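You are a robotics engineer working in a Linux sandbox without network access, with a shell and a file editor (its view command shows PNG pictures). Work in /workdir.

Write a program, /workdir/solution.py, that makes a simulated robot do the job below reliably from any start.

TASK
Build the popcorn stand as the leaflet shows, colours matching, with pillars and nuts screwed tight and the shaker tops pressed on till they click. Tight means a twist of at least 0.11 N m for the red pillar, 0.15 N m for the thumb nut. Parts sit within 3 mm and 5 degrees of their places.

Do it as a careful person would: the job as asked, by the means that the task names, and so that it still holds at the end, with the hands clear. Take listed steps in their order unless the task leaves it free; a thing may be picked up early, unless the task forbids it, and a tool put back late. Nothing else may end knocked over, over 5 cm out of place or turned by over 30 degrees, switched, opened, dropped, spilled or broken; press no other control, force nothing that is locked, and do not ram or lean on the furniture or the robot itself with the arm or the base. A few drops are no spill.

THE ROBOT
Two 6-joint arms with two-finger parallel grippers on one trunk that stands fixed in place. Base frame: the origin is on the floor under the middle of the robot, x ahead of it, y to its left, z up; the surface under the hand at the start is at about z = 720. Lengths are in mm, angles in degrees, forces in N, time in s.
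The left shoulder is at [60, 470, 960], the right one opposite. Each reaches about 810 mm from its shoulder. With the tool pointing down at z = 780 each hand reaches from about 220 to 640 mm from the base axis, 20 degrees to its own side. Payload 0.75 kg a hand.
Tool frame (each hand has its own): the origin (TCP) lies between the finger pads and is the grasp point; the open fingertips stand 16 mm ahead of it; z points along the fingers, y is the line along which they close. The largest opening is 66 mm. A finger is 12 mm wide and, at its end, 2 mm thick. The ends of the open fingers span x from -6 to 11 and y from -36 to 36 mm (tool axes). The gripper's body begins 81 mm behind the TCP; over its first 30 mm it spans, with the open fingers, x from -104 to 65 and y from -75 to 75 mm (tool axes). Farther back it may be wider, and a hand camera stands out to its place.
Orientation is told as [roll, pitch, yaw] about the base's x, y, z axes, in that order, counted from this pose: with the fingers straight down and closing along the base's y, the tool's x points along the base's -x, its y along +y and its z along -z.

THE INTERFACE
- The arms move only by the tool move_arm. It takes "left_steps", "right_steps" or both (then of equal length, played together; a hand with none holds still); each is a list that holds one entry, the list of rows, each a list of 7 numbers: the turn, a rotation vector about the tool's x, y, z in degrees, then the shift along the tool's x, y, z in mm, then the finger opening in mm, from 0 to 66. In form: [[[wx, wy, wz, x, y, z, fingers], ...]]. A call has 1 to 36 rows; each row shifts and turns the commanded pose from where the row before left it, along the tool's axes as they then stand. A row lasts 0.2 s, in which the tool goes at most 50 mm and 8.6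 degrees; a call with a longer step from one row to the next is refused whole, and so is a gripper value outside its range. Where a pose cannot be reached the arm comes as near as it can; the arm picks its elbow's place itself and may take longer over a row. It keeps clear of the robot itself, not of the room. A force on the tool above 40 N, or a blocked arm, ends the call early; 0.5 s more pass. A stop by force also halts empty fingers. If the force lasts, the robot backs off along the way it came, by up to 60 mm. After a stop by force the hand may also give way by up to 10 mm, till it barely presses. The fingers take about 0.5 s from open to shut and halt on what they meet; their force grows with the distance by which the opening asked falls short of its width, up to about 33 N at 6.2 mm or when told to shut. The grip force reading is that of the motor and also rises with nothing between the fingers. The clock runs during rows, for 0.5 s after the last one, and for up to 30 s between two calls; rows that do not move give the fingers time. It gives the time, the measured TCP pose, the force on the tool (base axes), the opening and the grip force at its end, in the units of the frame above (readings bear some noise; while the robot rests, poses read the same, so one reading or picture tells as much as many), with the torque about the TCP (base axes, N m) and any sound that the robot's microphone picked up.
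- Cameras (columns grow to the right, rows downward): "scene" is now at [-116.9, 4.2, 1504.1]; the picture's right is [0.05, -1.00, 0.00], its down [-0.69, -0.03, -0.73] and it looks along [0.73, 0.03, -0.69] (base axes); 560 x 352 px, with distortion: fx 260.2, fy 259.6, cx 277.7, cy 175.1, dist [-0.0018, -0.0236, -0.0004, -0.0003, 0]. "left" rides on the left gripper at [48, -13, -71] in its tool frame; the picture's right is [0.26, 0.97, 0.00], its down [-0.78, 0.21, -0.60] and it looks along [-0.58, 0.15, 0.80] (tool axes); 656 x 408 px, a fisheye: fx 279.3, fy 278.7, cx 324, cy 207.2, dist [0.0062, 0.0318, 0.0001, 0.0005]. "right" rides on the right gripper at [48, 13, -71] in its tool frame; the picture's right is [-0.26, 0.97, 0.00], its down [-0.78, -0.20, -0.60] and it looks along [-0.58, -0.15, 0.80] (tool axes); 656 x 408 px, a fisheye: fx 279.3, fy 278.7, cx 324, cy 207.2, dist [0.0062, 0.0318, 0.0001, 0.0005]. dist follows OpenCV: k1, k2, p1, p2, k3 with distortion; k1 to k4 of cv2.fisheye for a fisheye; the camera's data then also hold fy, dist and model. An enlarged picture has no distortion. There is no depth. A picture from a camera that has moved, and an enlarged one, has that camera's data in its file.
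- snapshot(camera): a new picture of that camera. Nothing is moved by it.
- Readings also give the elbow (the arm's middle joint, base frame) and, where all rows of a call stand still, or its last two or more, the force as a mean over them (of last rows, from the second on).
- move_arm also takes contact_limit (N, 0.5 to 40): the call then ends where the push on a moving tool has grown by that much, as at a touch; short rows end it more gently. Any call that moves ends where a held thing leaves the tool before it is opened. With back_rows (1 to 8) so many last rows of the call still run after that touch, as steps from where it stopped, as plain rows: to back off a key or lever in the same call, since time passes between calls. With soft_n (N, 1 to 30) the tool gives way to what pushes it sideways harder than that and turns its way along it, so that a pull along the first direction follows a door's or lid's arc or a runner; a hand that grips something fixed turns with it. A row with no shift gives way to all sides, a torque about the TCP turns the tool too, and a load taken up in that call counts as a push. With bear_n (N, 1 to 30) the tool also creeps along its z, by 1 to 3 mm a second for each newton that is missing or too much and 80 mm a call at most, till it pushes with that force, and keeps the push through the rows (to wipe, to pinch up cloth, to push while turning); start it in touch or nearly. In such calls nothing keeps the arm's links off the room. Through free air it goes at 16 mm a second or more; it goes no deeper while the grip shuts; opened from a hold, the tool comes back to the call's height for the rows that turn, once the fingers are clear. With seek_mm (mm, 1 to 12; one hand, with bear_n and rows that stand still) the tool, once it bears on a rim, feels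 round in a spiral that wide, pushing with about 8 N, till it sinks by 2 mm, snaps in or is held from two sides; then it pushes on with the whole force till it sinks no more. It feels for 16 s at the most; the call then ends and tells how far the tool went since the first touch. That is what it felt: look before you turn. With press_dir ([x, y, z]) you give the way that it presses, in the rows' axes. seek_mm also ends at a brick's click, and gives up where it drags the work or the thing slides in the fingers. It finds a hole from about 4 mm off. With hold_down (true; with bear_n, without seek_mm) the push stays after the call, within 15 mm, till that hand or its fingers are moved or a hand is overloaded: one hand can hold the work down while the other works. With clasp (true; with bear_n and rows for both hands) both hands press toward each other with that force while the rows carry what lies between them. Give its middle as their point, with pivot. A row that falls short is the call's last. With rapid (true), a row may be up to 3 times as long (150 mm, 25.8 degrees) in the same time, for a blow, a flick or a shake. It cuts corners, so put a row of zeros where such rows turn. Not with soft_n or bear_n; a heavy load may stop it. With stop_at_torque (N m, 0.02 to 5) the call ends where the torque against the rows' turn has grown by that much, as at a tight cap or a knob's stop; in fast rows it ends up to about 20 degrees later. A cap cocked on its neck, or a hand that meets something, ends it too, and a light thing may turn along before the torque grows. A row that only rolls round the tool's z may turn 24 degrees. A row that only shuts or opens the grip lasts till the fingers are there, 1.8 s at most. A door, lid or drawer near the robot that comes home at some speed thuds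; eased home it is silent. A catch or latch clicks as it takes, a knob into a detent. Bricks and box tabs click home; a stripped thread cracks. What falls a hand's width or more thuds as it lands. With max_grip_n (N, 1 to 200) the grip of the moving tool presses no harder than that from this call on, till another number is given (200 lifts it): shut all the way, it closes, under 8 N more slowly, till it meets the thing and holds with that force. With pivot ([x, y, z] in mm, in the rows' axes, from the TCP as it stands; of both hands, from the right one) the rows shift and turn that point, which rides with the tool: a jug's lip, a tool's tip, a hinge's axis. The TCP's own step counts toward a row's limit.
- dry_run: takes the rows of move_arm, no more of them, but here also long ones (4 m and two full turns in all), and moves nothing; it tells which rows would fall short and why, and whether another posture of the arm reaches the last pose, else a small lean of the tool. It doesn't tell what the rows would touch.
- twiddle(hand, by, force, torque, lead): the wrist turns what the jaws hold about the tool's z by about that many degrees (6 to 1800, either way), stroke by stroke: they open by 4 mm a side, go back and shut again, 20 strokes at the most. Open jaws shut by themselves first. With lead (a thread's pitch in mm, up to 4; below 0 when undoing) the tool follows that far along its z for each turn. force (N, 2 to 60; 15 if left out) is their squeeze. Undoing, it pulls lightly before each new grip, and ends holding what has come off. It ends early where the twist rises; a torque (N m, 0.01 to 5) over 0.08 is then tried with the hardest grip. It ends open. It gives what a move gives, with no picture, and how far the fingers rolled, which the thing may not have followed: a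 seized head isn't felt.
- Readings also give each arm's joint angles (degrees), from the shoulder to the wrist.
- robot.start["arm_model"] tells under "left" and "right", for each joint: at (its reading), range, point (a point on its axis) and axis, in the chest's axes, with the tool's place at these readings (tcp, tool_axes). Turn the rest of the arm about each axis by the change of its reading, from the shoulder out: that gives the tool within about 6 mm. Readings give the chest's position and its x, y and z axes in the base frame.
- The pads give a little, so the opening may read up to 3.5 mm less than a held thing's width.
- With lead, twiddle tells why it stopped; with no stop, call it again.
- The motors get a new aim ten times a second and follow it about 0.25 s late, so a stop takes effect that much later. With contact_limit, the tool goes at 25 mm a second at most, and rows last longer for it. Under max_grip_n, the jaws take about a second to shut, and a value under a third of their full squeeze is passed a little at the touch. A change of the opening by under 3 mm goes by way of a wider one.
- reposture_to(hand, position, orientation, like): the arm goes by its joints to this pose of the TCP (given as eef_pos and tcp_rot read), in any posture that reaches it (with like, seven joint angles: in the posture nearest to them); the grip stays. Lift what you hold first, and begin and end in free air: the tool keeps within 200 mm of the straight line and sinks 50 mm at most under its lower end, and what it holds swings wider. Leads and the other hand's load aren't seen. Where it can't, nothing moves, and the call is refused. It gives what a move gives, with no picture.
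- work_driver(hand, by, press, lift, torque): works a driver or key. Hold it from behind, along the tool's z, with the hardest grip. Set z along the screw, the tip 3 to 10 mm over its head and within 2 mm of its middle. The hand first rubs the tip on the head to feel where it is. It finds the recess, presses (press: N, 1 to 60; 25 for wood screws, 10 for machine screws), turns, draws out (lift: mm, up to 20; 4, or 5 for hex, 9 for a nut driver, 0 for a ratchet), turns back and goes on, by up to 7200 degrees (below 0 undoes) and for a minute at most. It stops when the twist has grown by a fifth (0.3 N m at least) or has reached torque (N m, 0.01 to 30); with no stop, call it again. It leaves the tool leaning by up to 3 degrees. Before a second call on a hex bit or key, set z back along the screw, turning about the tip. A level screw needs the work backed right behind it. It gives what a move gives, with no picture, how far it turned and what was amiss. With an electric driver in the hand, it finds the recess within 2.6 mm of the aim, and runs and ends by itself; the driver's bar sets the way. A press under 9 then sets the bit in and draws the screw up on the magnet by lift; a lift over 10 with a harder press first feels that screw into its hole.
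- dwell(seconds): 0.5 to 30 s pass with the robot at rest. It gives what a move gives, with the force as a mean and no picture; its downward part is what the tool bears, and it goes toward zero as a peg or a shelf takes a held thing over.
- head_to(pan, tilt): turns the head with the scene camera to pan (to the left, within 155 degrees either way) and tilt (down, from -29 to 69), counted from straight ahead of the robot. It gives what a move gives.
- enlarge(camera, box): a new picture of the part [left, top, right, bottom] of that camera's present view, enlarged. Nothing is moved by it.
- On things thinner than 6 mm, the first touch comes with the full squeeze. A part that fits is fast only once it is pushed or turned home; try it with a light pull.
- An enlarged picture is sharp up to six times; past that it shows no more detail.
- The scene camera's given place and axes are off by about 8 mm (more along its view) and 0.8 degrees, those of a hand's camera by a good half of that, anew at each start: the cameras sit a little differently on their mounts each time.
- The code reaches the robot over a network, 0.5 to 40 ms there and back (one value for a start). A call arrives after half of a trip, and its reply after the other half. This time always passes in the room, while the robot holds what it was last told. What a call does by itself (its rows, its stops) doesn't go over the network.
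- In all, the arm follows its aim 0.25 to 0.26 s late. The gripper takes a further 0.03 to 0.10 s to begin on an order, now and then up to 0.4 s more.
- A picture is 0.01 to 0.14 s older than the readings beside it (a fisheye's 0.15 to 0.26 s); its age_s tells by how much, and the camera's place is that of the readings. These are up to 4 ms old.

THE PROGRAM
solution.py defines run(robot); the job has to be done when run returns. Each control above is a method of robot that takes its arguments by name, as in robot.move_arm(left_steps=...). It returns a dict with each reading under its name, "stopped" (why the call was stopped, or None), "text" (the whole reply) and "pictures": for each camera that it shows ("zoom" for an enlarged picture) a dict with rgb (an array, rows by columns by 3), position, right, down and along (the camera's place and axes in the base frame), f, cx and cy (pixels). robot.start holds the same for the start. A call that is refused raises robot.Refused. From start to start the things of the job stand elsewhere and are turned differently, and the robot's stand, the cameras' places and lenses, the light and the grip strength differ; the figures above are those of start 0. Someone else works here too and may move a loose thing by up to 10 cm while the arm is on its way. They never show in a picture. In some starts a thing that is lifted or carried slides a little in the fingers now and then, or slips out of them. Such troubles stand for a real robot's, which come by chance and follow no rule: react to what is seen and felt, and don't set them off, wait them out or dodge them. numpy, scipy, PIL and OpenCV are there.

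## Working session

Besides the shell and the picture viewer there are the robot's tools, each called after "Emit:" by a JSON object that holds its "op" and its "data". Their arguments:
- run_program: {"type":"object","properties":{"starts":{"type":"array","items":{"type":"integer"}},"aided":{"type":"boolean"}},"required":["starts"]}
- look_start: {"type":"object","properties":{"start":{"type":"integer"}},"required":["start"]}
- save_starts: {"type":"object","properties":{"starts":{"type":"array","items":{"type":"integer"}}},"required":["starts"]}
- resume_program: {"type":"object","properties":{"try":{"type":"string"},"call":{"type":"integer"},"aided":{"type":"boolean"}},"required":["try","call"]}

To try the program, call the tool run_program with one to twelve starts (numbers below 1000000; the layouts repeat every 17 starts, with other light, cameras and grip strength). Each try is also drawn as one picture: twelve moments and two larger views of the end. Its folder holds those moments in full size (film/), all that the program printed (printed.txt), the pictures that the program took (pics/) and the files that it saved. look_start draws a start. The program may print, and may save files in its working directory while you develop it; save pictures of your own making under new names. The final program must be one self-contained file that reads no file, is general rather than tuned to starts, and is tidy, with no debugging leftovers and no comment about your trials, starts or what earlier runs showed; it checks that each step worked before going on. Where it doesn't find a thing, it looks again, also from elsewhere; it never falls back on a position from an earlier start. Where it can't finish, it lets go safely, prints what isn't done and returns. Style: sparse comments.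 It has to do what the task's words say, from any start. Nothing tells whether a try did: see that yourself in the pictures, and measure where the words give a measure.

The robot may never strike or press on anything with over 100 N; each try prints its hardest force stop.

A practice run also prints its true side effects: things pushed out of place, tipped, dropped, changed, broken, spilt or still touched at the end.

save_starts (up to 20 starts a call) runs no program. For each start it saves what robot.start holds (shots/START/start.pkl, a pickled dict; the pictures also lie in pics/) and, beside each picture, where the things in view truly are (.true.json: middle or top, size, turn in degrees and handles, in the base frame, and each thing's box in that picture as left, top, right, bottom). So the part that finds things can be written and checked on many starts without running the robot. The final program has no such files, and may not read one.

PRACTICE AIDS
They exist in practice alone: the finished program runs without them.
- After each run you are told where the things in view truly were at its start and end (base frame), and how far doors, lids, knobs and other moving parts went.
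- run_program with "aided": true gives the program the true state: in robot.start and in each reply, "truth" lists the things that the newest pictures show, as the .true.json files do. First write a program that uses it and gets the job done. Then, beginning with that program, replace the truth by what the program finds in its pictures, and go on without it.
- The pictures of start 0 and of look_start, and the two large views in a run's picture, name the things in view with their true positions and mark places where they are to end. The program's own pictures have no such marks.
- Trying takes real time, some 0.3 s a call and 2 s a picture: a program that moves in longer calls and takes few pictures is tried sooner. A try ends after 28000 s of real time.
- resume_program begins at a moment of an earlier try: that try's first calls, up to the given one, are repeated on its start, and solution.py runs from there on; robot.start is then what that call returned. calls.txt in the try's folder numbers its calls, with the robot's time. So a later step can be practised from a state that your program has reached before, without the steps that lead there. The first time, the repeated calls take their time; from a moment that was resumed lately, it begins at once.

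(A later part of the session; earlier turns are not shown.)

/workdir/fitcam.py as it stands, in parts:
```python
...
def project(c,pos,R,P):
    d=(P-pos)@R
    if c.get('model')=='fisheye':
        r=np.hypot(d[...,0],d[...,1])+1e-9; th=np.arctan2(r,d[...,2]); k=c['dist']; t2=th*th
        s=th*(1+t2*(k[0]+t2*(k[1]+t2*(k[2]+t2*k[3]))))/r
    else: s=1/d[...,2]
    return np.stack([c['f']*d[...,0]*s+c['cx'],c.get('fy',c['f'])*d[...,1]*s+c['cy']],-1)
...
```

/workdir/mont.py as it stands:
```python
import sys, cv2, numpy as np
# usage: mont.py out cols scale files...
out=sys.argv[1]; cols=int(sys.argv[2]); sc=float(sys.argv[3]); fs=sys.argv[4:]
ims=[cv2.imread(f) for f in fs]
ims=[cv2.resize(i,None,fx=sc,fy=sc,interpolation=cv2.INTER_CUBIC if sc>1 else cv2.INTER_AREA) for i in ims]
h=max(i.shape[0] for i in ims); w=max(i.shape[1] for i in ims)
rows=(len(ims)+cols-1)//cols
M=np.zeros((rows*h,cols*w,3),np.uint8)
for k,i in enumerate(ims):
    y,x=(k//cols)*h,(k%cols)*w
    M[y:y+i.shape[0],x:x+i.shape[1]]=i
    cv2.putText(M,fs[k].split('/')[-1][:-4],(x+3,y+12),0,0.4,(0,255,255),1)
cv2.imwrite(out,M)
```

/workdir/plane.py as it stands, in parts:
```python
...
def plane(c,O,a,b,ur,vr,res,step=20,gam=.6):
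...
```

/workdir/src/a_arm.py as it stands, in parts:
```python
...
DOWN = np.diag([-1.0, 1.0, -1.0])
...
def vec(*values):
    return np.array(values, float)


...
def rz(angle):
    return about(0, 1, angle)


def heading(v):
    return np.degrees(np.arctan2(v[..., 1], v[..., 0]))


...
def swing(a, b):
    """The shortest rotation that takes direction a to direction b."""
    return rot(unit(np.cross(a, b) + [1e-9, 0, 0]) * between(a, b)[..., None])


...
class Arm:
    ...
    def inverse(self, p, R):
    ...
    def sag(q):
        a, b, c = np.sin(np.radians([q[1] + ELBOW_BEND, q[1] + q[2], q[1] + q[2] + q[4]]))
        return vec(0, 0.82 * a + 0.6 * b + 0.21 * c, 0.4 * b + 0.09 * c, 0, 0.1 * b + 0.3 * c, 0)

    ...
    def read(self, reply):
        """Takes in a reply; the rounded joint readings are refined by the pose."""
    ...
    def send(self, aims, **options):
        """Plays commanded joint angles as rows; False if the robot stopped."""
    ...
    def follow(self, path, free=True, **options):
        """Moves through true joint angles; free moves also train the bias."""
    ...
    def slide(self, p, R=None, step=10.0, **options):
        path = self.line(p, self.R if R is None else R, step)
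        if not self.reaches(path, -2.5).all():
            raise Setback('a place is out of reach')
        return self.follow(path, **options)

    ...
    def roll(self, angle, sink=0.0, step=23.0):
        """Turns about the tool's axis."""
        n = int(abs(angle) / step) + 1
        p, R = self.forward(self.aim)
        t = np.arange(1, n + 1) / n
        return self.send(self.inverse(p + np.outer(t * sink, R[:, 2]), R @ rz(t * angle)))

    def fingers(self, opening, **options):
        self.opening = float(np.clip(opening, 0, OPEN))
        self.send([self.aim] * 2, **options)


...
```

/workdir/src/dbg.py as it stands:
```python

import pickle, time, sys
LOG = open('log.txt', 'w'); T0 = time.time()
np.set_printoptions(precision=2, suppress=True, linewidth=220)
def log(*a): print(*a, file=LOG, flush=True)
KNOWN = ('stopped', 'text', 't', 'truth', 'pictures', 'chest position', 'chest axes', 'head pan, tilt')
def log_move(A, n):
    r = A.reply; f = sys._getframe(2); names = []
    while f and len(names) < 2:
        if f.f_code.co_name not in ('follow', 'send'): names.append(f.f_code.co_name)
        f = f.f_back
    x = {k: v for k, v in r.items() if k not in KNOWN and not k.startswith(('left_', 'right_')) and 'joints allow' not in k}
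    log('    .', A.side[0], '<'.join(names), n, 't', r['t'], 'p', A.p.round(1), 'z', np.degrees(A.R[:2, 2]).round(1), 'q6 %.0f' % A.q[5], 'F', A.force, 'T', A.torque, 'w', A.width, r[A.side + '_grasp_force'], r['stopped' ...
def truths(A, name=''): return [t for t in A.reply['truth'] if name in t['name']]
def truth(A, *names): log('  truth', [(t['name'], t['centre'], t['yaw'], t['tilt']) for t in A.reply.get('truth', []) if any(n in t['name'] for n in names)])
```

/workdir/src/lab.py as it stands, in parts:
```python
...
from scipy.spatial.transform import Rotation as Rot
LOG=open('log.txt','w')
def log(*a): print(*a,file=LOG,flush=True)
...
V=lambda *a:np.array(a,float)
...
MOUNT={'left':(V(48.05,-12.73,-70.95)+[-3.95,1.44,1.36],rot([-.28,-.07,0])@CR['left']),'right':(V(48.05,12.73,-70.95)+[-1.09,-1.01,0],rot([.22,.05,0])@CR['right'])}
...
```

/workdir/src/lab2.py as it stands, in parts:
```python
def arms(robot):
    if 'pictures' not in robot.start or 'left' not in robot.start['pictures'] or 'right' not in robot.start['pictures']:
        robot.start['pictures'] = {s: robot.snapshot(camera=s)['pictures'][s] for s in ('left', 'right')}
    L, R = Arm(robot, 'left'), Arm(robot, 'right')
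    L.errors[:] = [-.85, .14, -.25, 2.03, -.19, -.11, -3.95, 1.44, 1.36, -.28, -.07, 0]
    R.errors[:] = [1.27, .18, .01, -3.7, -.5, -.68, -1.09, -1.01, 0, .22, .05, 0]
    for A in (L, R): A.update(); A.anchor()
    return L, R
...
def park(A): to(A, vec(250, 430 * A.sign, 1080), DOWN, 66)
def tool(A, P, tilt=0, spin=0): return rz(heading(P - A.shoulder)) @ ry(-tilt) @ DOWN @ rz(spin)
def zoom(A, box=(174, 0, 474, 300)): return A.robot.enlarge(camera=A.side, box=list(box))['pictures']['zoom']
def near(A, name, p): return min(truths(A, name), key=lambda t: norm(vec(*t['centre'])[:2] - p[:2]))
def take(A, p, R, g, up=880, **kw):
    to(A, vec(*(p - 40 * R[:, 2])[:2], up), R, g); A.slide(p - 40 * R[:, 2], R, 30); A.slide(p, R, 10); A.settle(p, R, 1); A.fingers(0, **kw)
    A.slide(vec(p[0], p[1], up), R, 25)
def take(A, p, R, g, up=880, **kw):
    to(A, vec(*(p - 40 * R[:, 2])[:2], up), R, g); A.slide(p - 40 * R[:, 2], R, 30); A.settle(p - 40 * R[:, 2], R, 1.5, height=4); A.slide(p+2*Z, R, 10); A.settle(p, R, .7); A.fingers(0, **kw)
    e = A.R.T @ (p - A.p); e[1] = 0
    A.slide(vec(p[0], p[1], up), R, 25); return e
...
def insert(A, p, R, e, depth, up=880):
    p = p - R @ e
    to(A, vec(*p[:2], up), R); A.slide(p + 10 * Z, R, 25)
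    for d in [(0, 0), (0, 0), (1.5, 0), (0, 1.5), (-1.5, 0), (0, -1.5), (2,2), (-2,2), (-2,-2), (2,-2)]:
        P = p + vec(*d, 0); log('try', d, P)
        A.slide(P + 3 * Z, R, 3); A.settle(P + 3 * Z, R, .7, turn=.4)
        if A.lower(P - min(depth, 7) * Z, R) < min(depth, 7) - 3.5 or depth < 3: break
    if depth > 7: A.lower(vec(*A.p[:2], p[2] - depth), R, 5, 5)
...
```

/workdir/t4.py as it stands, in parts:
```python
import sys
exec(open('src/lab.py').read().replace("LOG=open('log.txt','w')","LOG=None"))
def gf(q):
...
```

```bash
cd /workdir; d=$(ls -d runs/* | tail -1); grep -E "try|TIGHT|lower|wall|stopped" $d/log.txt | cut -c1-130; grep -B7 TIGHT $d/log.txt | cut -c1-130; grep truth $d/log.txt | tail -4; grep -n dwell $d/calls.txt
```

```text
try (0, 0) [343.19  97.47 786.85]
    . l lower<insert 1 t 75.8 p [343.1  97.6 787.5] z [-0.   0.1] q6 -0 F [ 1.  -1.6  3. ] T [0.1  0.16 0.05] w 23.6 31.9  
    . l lower<insert 1 t 76.6 p [343.8  97.6 786.2] z [0.1 0.1] q6 -0 F [ 1.1 -0.9  4.3] T [0.18 0.14 0.01] w 23.6 31.9  
    . l lower<insert 1 t 77.3 p [344.4  97.4 785.8] z [ 0.2 -0.2] q6 0 F [ 3.2 -1.9 11.8] T [ 0.32  0.04 -0.04] w 23.6 31.8  
    . l lower<insert 1 t 78.2 p [343.9  99.3 780.3] z [-0.   0.2] q6 -0 F [0.1 1.7 5.4] T [-0.04  0.   -0.05] w 23.6 32.0  
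    . l lower<insert 1 t 78.9 p [344.1  99.3 780.2] z [ 0. -0.] q6 0 F [ 2.4 -3.2 10.5] T [ 0.14  0.18 -0.01] w 23.6 32.1  
    . l lower<insert 1 t 79.6 p [344.   99.2 780.2] z [0.1 0. ] q6 -0 F [ 1.4  0.1 12.1] T [0.17 0.25 0.  ] w 23.6 31.7  
    . l lower<insert 1 t 80.4 p [344.2  99.1 780.1] z [ 0.2 -0. ] q6 -0 F [-0.4  0.5 15.5] T [ 0.15  0.17 -0.01] w 23.6 32.2  
    . l lower<insert 1 t 81.1 p [344.2  99.1 779.9] z [ 0.2 -0.1] q6 -0 F [-0.8  1.2 16. ] T [0.16 0.15 0.02] w 23.6 32.6  
TIGHT 1538.0160774216374
try (0, 0) [328.04 -15.07 777.95]
    . l lower<insert 1 t 165.8 p [329.7 -15.6 781.9] z [0.3 0.1] q6 -0 F [ 4.1 -6.2 -0.4] T [ 0.13  0.13 -0.02] w 23.6 32.2  
    . l lower<insert 1 t 166.6 p [328.8 -14.9 779.1] z [0.2 0. ] q6 -0 F [ 2.9 -4.3  9.1] T [ 0.12  0.16 -0.02] w 23.6 31.8  
    . l lower<insert 1 t 167.3 p [328.9 -14.9 779.1] z [0.2 0. ] q6 -0 F [ 2.2 -2.9 11.6] T [ 0.22  0.18 -0.05] w 23.6 32.2  
    . l lower<insert 1 t 168.0 p [329.  -14.9 779. ] z [ 0.1 -0.1] q6 -0 F [-1.7  3.8 12.7] T [ 0.11 -0.02 -0.01] w 23.6 31.5  
try (0, 0) [ 350.45 -133.2   787.81]
    . r lower<insert 1 t 195.1 p [ 351.2 -132.4  787.9] z [0.1 0.5] q6 -0 F [-4.4 -5.3  2. ] T [ 0.11 -0.05 -0.02] w 23.2 31.7  
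    . r lower<insert 1 t 195.8 p [ 350.8 -132.2  786.9] z [0.  0.4] q6 -0 F [-4.  -5.2  2.8] T [ 0.04 -0.07 -0.03] w 23.2 32.3  
    . r lower<insert 1 t 196.6 p [ 350.8 -132.   786.7] z [0.2 0.2] q6 0 F [-6.6 -7.   7.2] T [ 0.15 -0.06 -0.05] w 23.2 31.9  
    . r lower<insert 1 t 197.3 p [ 350.9 -132.1  786.6] z [0.1 0.3] q6 0 F [ 0.4 -0.9 13.8] T [-0.22  0.08  0.08] w 23.2 31.9  
try (0, 0) [ 350.45 -133.2   787.81]
    . r lower<insert 1 t 199.1 p [ 351.  -133.6  788. ] z [-0.1  0.1] q6 -0 F [ 0.8 -0.8  3.1] T [-0.17  0.16  0.  ] w 23.2 32.0  
    . r lower<insert 1 t 199.8 p [ 351.8 -132.8  786.3] z [0.1 0.4] q6 -0 F [1.3 0.1 5.1] T [-0.19  0.17 -0.03] w 23.2 32.4  
    . r lower<insert 1 t 200.5 p [ 352.4 -133.5  785.1] z [0.3 0.1] q6 0 F [ 0.3 -0.5  7.1] T [ 0.01  0.02 -0.01] w 23.2 31.5  
    . r lower<insert 1 t 201.3 p [ 351.4 -134.8  779.8] z [-0.1 -0.1] q6 -0 F [3.  1.7 8.9] T [ 0.22 -0.06  0.06] w 23.4 32.2  
TIGHT 1493.464346109081
try (0, 0) [347.64  18.   819.09]
    . l lower<insert 1 t 281.2 p [348.1  19.1 818.4] z [ 0.1 -0.1] q6 -57 F [ 1.5 -2.4  1.7] T [ 0.31  0.09 -0.01] w 10.8 31.7  
    . l lower<insert 1 t 281.9 p [348.1  19.2 816.9] z [0. 0.] q6 -57 F [-6.1 11.1  1.1] T [ 0.06 -0.08  0.  ] w 10.8 31.9  
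    . l lower<insert 1 t 282.7 p [348.9  18.  815.7] z [0.  0.1] q6 -57 F [-7.7 12.3  2.3] T [ 0.09 -0.1  -0.02] w 10.8 31.9  
    . l lower<insert 1 t 283.4 p [348.1  18.2 813. ] z [-0.  -0.1] q6 -57 F [-2.2  3.   2.7] T [ 0.03 -0.17  0.04] w 11.0 31.9  
    . l lower<insert 1 t 284.2 p [348.3  18.  812. ] z [ 0.1 -0.2] q6 -57 F [ 2.6 -4.1 10.1] T [ 0.42  0.18 -0.01] w 11.0 32.2  
    . l lower<insert 1 t 284.9 p [348.3  17.9 811.4] z [ 0.2 -0.3] q6 -57 F [-2.7  4.3 12.3] T [ 0.15 -0.03  0.02] w 11.0 32.1  
wall 221.9435522556305
    . l roll<screw 2 t 128.3 p [343.8 102.8 765.2] z [-0.   0.3] q6 104 F [-1.2  3.8 -0.1] T [-0.16 -0.22 -0.01] w 23.6 31.5  
    . l roll<screw 2 t 129.4 p [343.4 101.9 765.1] z [-0.1  0.1] q6 150 F [1.1 0.2 0.7] T [-0.04  0.01  0.05] w 23.6 31.6  
    . l fingers<screw 2 t 130.6 p [343.4 102.  765. ] z [-0.1  0.1] q6 150 F [-0.6  1.8  0.5] T [-0.12 -0.06  0.08] w 35.6 0.1  
    . l roll<screw 14 t 134.1 p [342.9 101.9 764.7] z [-0.2  0.1] q6 -164 F [0.2 0.1 1.6] T [-0.01  0.04 -0.02] w 35.6 0.1  
    . l fingers<screw 2 t 135.3 p [342.9 101.9 764.8] z [-0.1  0.2] q6 -165 F [-1.8  0.8  1.5] T [-0.13 -0.09  0.01] w 23.6 31.8  
    . l roll<screw 2 t 136.2 p [343.2 102.  764.8] z [-0.2  0.1] q6 -122 F [-0.2  1.4  1.7] T [ 0.06 -0.03  0.26] w 23.8 31.2  
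    . l roll<screw 2 t 137.2 p [340.3 100.5 764.7] z [-0.4  0.2] q6 -76 F [-2.5  1.4  2.2] T [-0.12 -0.06  0.12] w 21.0 32.3  
TIGHT 1538.0160774216374
--
    . r roll<screw 2 t 245.5 p [ 347.3 -134.7  771.9] z [-0.6 -0.3] q6 60 F [-0.1 -0.7  4.6] T [0.05 0.11 0.09] w 23.6 31.7  
    . r roll<screw 2 t 246.6 p [ 347.1 -134.6  771.8] z [-0.6 -0.3] q6 105 F [-0.3 -2.   3.1] T [-0.12  0.23  0.03] w 23.6 32.3  
    . r roll<screw 2 t 247.5 p [ 347.4 -134.2  771.6] z [-0.4 -0.3] q6 148 F [1.5 0.3 3.2] T [-0.17  0.11  0.22] w 23.6 31.7  
    . r fingers<screw 2 t 248.6 p [ 347.4 -134.1  771.4] z [-0.4 -0.2] q6 150 F [1.5 1.9 1.7] T [-0.12  0.18  0.02] w 35.6 0.0  
    . r roll<screw 14 t 252.0 p [ 346.9 -134.3  771. ] z [-0.5 -0.2] q6 -164 F [-0.7 -2.3  1.8] T [ 0.08  0.   -0.08] w 35.6 0.0  
    . r fingers<screw 2 t 253.1 p [ 347.3 -134.6  771. ] z [-0.5 -0.3] q6 -165 F [-0.4 -0.5  2.9] T [0.07 0.   0.  ] w 23.6 32.1  
    . r roll<screw 2 t 254.1 p [ 347.  -134.6  770.9] z [-0.4 -0.4] q6 -122 F [0.9 1.1 2. ] T [-0.01  0.06  0.26] w 23.6 31.8  
TIGHT 1493.464346109081
  truth [('popcorn stand base', [326.0, -15.0, 736.0], -90.0, 0), ('tub rack', [558.0, 295.0, 749.0], -90.0, 0), ('red pillar', [347.0, -134.0, 771.0], -134.0, 0), ('thumb nut', [364.0, 230.0, 730.0], 168.0, 0), ('red pillar', [348.0, 104.0, 771.0], -82.0, 0), ('thumb nut', [457.0, 280.0, 739.0], 32.0, 0)]
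  truth [('tub rack', [554.0, 296.0, 865.0], -89.0, 1)]
  truth [('tub rack', [354.0, -15.0, 798.0], -90.0, 4)]
  truth [('popcorn stand base', [326.0, -15.0, 736.0], -90.0, 0), ('tub rack', [355.0, -15.0, 797.0], -90.0, 15), ('red pillar', [347.0, -134.0, 771.0], -134.0, 0), ('thumb nut', [364.0, 230.0, 730.0], 168.0, 0), ('red pillar', [348.0, 104.0, 771.0], -82.0, 0), ('thumb nut', [457.0, 280.0, 739.0], 32.0, 0)]
33:33 53.7 s dwell
39:39 56.4 s dwell
102:102 141.9 s dwell
132:132 176.5 s dwell
195:195 263.8 s dwell
223:223 292.8 s dwell
```

```bash
cd /workdir; d=$(ls -d runs/* | tail -1); ls $d/pics/*.png; python mont.py v/a.png 2 1 $(ls $d/pics/*_left.png | tail -2) $(ls $d/pics/*zoom*.png | tail -1) $(ls $d/film/* | tail -1); tail -22 $d/log.txt | cut -c1-140
```

```text
runs/020_start12/pics/044_left.png
runs/020_start12/pics/045_right.png
runs/020_start12/pics/048_scene.png
runs/020_start12/pics/123_scene.png
runs/020_start12/pics/157_scene.png
runs/020_start12/pics/227_scene.png
runs/020_start12/pics/239_zoom.png
runs/020_start12/pics/240_left.png
runs/020_start12/pics/251_left.png
runs/020_start12/pics/256_scene.png
    . l settle<take 1 t 272.0 p [548.9 328.4 760.8] z [0.  0.1] q6 -16 F [-0.7  0.2  2.2] T [ 0.06  0.13 -0.05] w 35.0 0.0  
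    . l settle<take 1 t 272.8 p [550.2 327.4 761.6] z [ 0.2 -0.1] q6 -16 F [-5.8  2.6  1.6] T [ 0.04  0.12 -0.03] w 35.0 0.1  
    . l fingers<take 2 t 273.9 p [550.7 327.1 761.6] z [ 0.4 -0.2] q6 -16 F [-2.4  0.8  1.5] T [ 0.11  0.21 -0.02] w 10.8 31.9  
    . l slide<take 5 t 275.5 p [548.9 329.  877. ] z [-0.3  0.2] q6 -16 F [ 0.3 -0.7 -6.8] T [ 0.07 -0.15 -0.01] w 10.8 31.8  
  truth [('tub rack', [554.0, 296.0, 865.0], -89.0, 1)]
    . l to<insert 10 t 278.1 p [339.4  16.5 882.3] z [-0.2 -0.1] q6 -57 F [-6.5 11.3 -1.4] T [-0.05 -0.08  0.  ] w 10.8 32.1  
    . l slide<insert 3 t 279.3 p [347.7  17.3 829.3] z [-0.   0.1] q6 -58 F [ 0.6 -1.   1.6] T [0.1  0.13 0.03] w 10.8 31.5  
try (0, 0) [347.64  18.   819.09]
    . l slide<insert 3 t 280.4 p [348.   17.7 822.9] z [0.  0.1] q6 -58 F [ 0.3 -1.   2.1] T [0.17 0.18 0.  ] w 10.8 31.8  
    . l lower<insert 1 t 281.2 p [348.1  19.1 818.4] z [ 0.1 -0.1] q6 -57 F [ 1.5 -2.4  1.7] T [ 0.31  0.09 -0.01] w 10.8 31.7  
    . l lower<insert 1 t 281.9 p [348.1  19.2 816.9] z [0. 0.] q6 -57 F [-6.1 11.1  1.1] T [ 0.06 -0.08  0.  ] w 10.8 31.9  
    . l lower<insert 1 t 282.7 p [348.9  18.  815.7] z [0.  0.1] q6 -57 F [-7.7 12.3  2.3] T [ 0.09 -0.1  -0.02] w 10.8 31.9  
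    . l lower<insert 1 t 283.4 p [348.1  18.2 813. ] z [-0.  -0.1] q6 -57 F [-2.2  3.   2.7] T [ 0.03 -0.17  0.04] w 11.0 31.9  
    . l lower<insert 1 t 284.2 p [348.3  18.  812. ] z [ 0.1 -0.2] q6 -57 F [ 2.6 -4.1 10.1] T [ 0.42  0.18 -0.01] w 11.0 32.2  
    . l lower<insert 1 t 284.9 p [348.3  17.9 811.4] z [ 0.2 -0.3] q6 -57 F [-2.7  4.3 12.3] T [ 0.15 -0.03  0.02] w 11.0 32.1  
  truth [('tub rack', [354.0, -15.0, 798.0], -90.0, 4)]
    . l let<run 3 t 286.1 p [347.6  19.9 805.1] z [-0.1  0.3] q6 -57 F [-2.1  1.5 -1. ] T [-0.21 -0.07  0.06] w 35.0 0.1  
    . l slide<let 3 t 287.2 p [347.8  19.3 827.7] z [-0.1  0.3] q6 -57 F [ 0.4 -0.3 -4.1] T [-0.09 -0.11  0.  ] w 35.0 0.0  
    . l slide<let 2 t 288.2 p [348.3  18.6 878.2] z [-0.1  0.3] q6 -57 F [ 0.1 -1.  -4.8] T [-0.12 -0.13  0.04] w 35.0 0.0  
    . l to<park 15 t 291.8 p [ 245.8  429.4 1083.1] z [ 0.7 -0.2] q6 -12 F [ 4.2 -0.9  3.2] T [-0.05 -0.18 -0.03] w 66.0 0.0  
  truth [('popcorn stand base', [326.0, -15.0, 736.0], -90.0, 0), ('tub rack', [355.0, -15.0, 797.0], -90.0, 15), ('red pillar', [347.0, -13
wall 221.9435522556305
```

View /workdir/v/a.png

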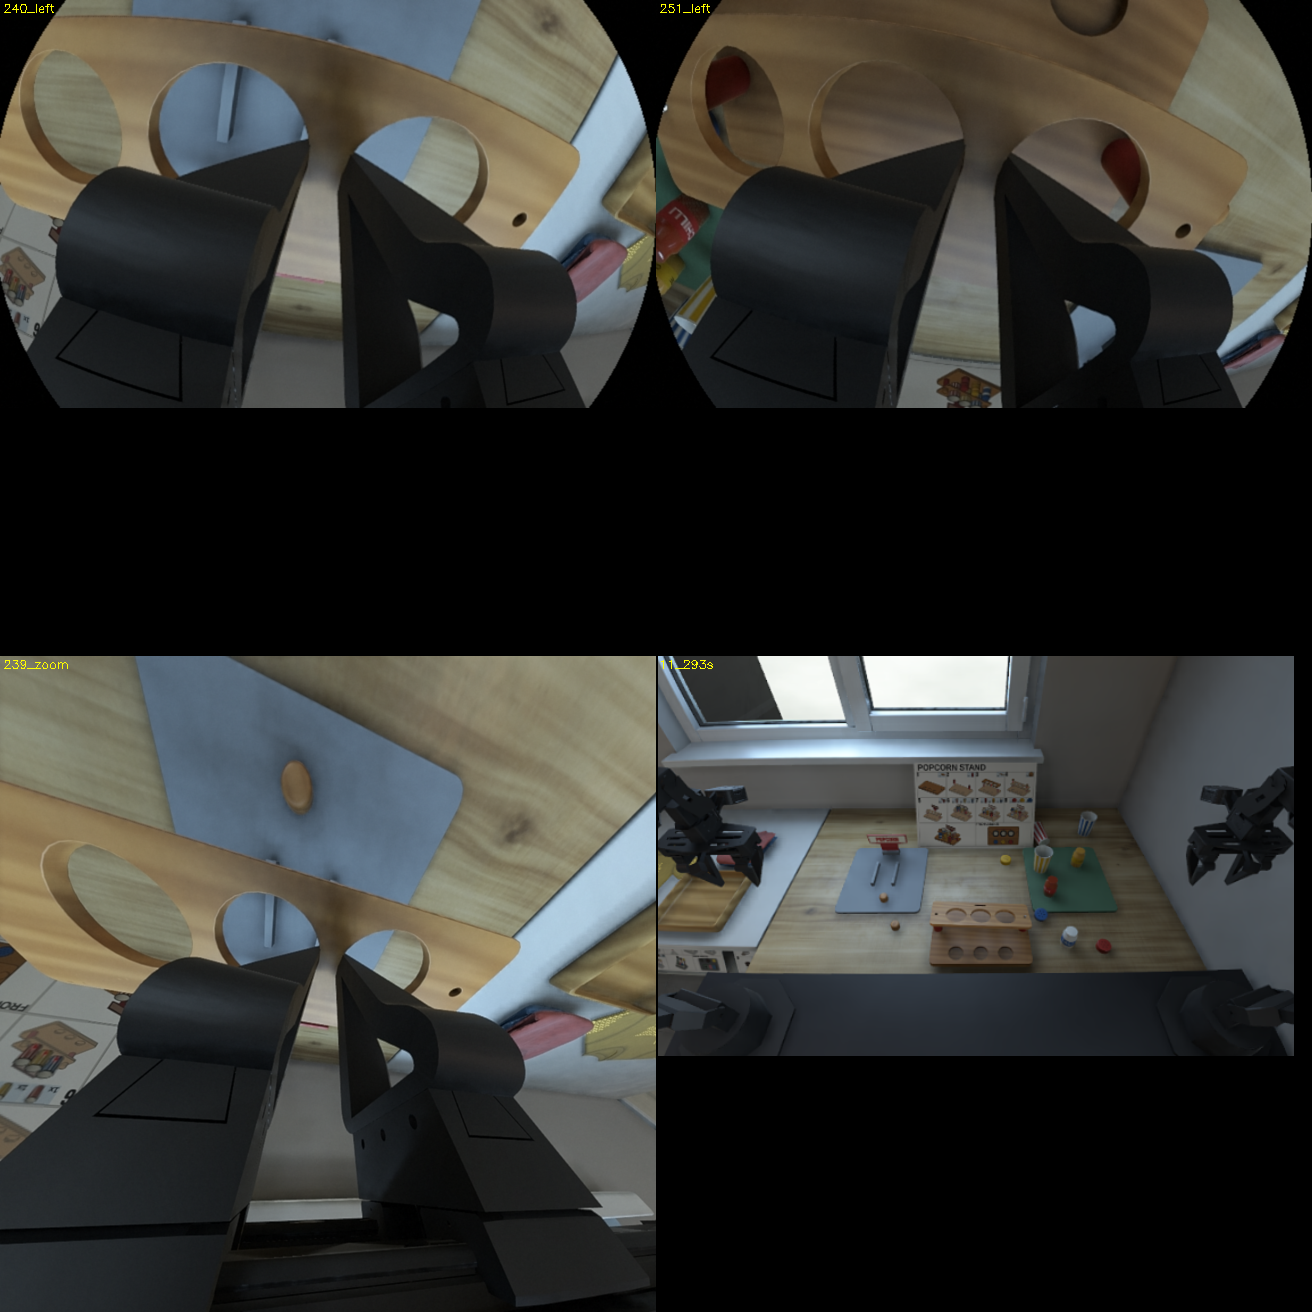

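```bash
cd /workdir
python - <<'E'
import pickle,cv2,numpy as np
o=[]
for s in(3,5,4):
    p=pickle.load(open(f'/workdir/runs/005_start{s}/survey.pkl','rb'))
    I=[c['rgb'] for c in p[1:7]];print([round(c['f']) for c in p])
    o+=[np.hstack(I[:3]),np.hstack(I[3:])]
cv2.imwrite('/workdir/v/a.png',cv2.resize(np.vstack(o),None,fx=.8,fy=.8,interpolation=cv2.INTER_AREA)[...,::-1])
E
```

```text
[293, 928, 936, 930, 838, 842, 828, 1162]
[263, 932, 930, 923, 829, 838, 825, 1166]
[253, 925, 928, 924, 837, 845, 830, 1160]
```

View /workdir/v/a.png

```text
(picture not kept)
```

```bash
cd /workdir; cat > t5.py <<'E'
exec(open('src/lab.py').read().replace("LOG=open('log.txt','w')","LOG=None"))
import json,plane
from fitcam import project
c=json.load(open('runs/020_start12/pics/240_left.json'));print(c.keys())
c['rgb']=cv2.imread('runs/020_start12/pics/240_left.png')[...,::-1].copy()
if 'f' not in c: print(c)
m,r=MOUNT['left'];pp=plane.proj
plane.proj=lambda c,P:project(c,m,r,P)
a=plane.plane(c,V(0,-33,8.6),V(0,-1,0),V(-1,0,0),(-145,145),(-50,70),.25,10)
plane.proj=pp
c=pickle.load(open('runs/014_start12/d.pkl','rb'))['sign15']
b=plane.plane(c,V(550,295,753),V(0,-1,0),V(1,0,0),(-145,145),(10,70),.25,10)
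c=pickle.load(open('runs/005_start3/survey.pkl','rb'))[1]
d=plane.plane(c,V(550,295,753),V(0,-1,0),V(1,0,0),(-145,145),(-70,80),.25,10)
cv2.imwrite('v/a.png',np.vstack([a,b,d])[...,::-1])
E
python t5.py
```

```text
dict_keys(['position', 'right', 'down', 'along', 'f', 'cx', 'cy', 'fy', 'dist', 'model', 'age_s'])
```

View /workdir/v/a.png

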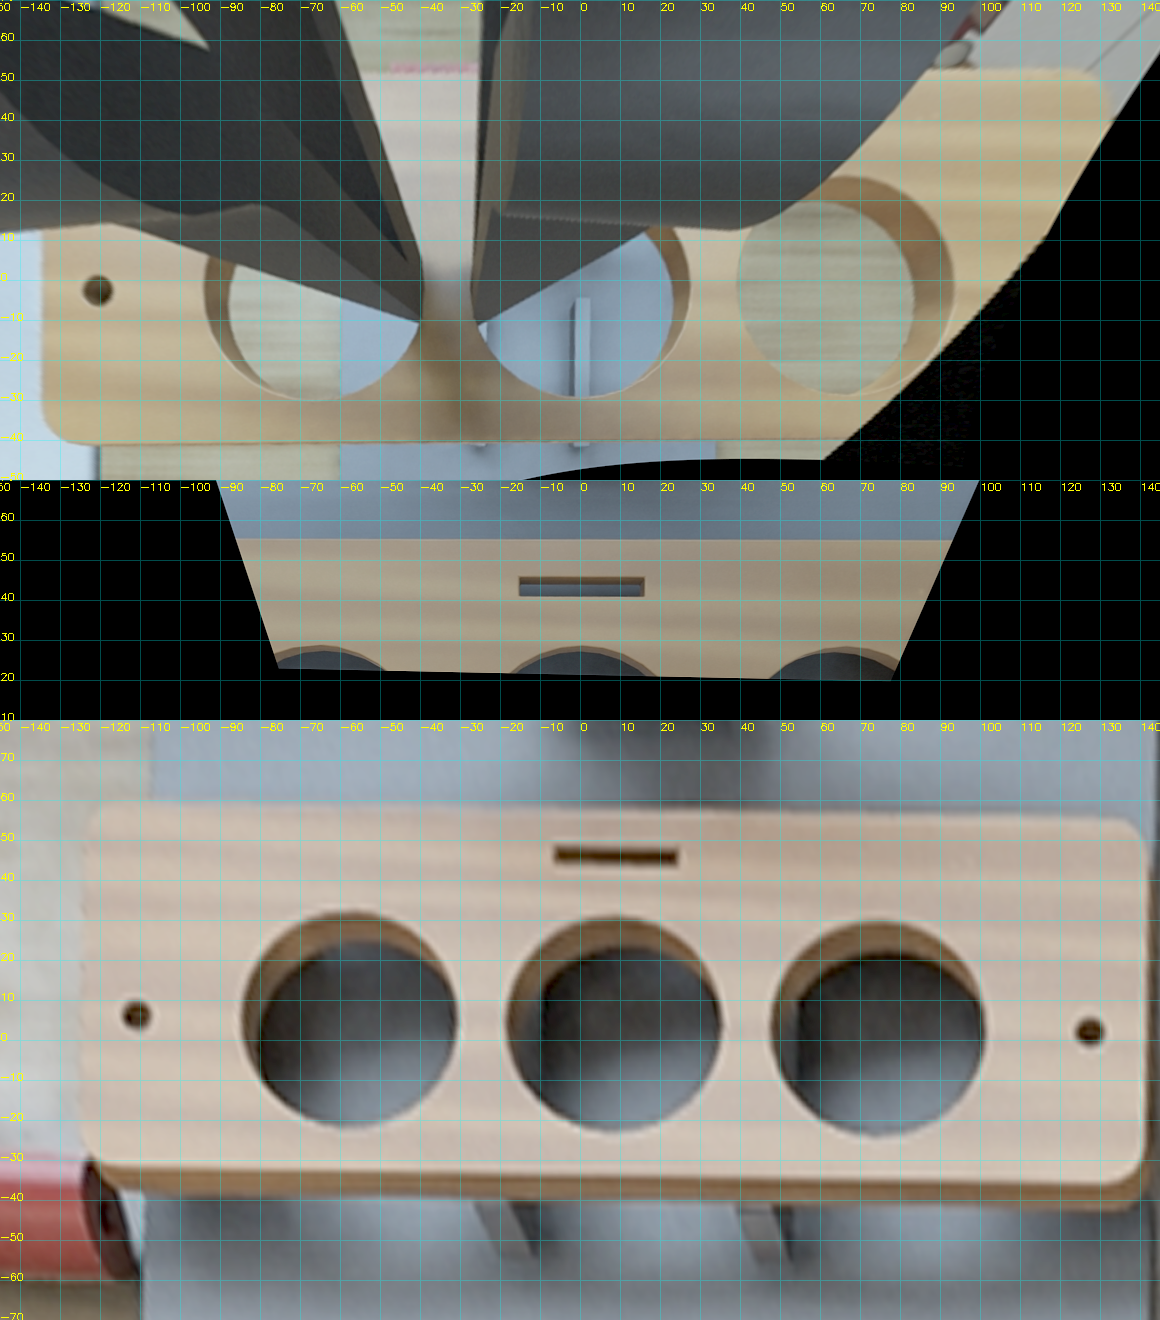

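```bash
cd /workdir
cat >> src/lab2.py <<'E'
def ease(A):
    A.send([A.raw - A.sag(A.raw) + A.bias])
def let(A, g, up=880):
    ease(A); A.fingers(g); A.slide(A.p - 25 * A.R[:, 2], step=10); A.slide(vec(*A.p[:2], up), step=30)
def screw(A, g=36, hots=3):
    total = 0; hot = 0; p0 = A.p.copy()
    for k in range(8):
        while A.q[5] < 140:
            a = min(168 - A.q[5], 23 if hot else 45 if total > 600 else 160); A.roll(a, a / 360); total += a
            hot = hot + 1 if A.torque[2] > .11 else 0
            if hot >= hots: log('TIGHT', total); return
        ease(A); A.fingers(g); A.roll(-165 - A.q[5]); A.fingers(0); A.follow([A.inverse(A.p - Z, swing(A.R[:, 2], -Z) @ A.R)], free=False); truth(A, 'nut')
E
cat src/a_arm.py src/dbg.py src/lab2.py - > solution.py <<'E'
def run(robot):
    L,R=arms(robot)
    def on(x,y,z):
        robot.snapshot(camera='scene');L.read(robot.dwell(seconds=.5));truth(L,'base','pillar','rack','nut','sign')
        ps=sorted([vec(*t['centre']) for t in truths(L,'pillar')],key=lambda p:p[1]);on.yaw=heading(ps[0]-ps[1])
        return vec(*((ps[0]+ps[1])/2)[:2],z)+rz(on.yaw)@vec(x,y,0)
    S=on(-33,0,802.5+15.5)
    e=take(L,vec(552,328,760.5),DOWN,35);robot.snapshot(camera='left')
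    insert(L,S,rz(on.yaw+90)@DOWN,vec(2.3,.5,e[2]),19);robot.snapshot(camera='left');truth(L,'rack');let(L,35);park(L)
    S=on(-119,0,802.5+19)
    e=take(L,vec(457,280,748),DOWN,45);zoom(L);insert(L,S,tool(L,S),e,6);zoom(L);screw(L,hots=4);zoom(L)
    log('undo')
    for i in range(8): L.roll(-3)
    log('redo')
    for i in range(14): L.roll(4)
    let(L,50);park(L)
    S=on(33,-55,740+19)
    e=take(L,vec(364,230,739),DOWN,45);insert(L,vec(300,-190,739),tool(L,vec(300,-190,739),0) ,e,2) if 0 else insert(L,on(-100,-75,759),DOWN,e,2);let(L,40);park(L)
    P=on(-100,-75,759);P[:2]=near(L,'nut',P)['centre'][:2];S=on(119,0,802.5+19)
    e=take(R,P,DOWN,45);insert(R,S,tool(R,S),e,6);screw(R);let(R,50);park(R);on(0,0,0)
    log('wall',time.time()-T0)
E
```

```text
(no output)
```

Emit:
{"op": "resume_program", "data": {"try": "020_start12", "call": 195, "aided": true}}

```text
start 12: the program crashed; ended at 497 s after 219 calls; force stops 0; side effects: none; picture: runs/021_start12/film.png
truly, at the start (base frame, mm): popcorn stand base middle [445.0, -16.0, 736.0], turned 94.0 degrees; tub rack middle [558.0, 295.0, 749.0], turned -90.0 degrees; popcorn sign middle [658.0, 295.0, 775.0], turned -90.0 degrees; blue striped popcorn tub middle [777.0, -424.0, 763.0], turned -16.0 degrees; salt shaker middle [310.0, -255.0, 753.0], turned -116.0 degrees; yellow striped popcorn tub middle [582.0, -223.0, 772.0], turned -117.0 degrees; cheese shaker middle [605.0, -351.0, 762.0], turned 120.0 degrees; red striped popcorn tub middle [741.0, -245.0, 745.0], turned -73.0 degrees; chilli shaker middle [480.0, -235.0, 762.0], turned 17.0 degrees; red pillar middle [479.0, 480.0, 751.0], turned -58.0 degrees; thumb nut middle [364.0, 230.0, 730.0], turned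 168.0 degrees; red pillar middle [398.0, 464.0, 751.0], turned -27.0 degrees; thumb nut middle [457.0, 280.0, 739.0], turned 32.0 degrees; blue shaker top middle [396.0, -195.0, 733.0], turned 75.0 degrees; yellow shaker top middle [626.0, -110.0, 728.0], turned -12.0 degrees; red shaker top middle [297.0, -353.0, 728.0], turned -35.0 degrees
truly, at the end (base frame, mm): popcorn stand base middle [359.0, -61.0, 736.0], turned -106.0 degrees; tub rack middle [388.0, -70.0, 788.0], turned -106.0 degrees; popcorn sign middle [658.0, 295.0, 775.0], turned -90.0 degrees; blue striped popcorn tub middle [777.0, -424.0, 763.0], turned -16.0 degrees; salt shaker middle [310.0, -255.0, 753.0], turned -116.0 degrees; yellow striped popcorn tub middle [582.0, -223.0, 772.0], turned -117.0 degrees; cheese shaker middle [605.0, -351.0, 762.0], turned 120.0 degrees; red striped popcorn tub middle [741.0, -245.0, 745.0], turned -73.0 degrees; chilli shaker middle [480.0, -235.0, 762.0], turned 17.0 degrees; red pillar middle [347.0, -181.0, 771.0], turned 164.0 degrees; thumb nut middle [357.0, 226.0, 730.0], turned 172.0 degrees; red pillar middle [413.0, 47.0, 771.0], turned -98.0 degrees; thumb nut middle [413.0, 47.0, 804.0], turned -99.0 degrees; blue shaker top middle [385.0, -228.0, 728.0], turned 73.0 degrees; yellow shaker top middle [626.0, -110.0, 728.0], turned -12.0 degrees; red shaker top middle [297.0, -353.0, 728.0], turned -35.0 degrees
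Traceback (most recent call last):
  File "solution.py", line 376, in run
    e=take(R,P,DOWN,45);insert(R,S,tool(R,S),e,6);screw(R);let(R,50);park(R);on(0,0,0)
  File "solution.py", line 324, in take
    to(A, vec(*(p - 40 * R[:, 2])[:2], up), R, g); A.slide(p - 40 * R[:, 2], R, 30); A.settle(p - 40 * R[:, 2], R, 1.5, height=4); A.slide(p+2*Z, R, 10); A.settle(p, R, .7); A.fingers(0, **kw)
                                                   ~~~~~~~^^^^^^^^^^^^^^^^^^^^^^^^^
  File "solution.py", line 241, in slide
    raise Setback('a place is out of reach')
<run_path>.Setback: a place is out of reach
```

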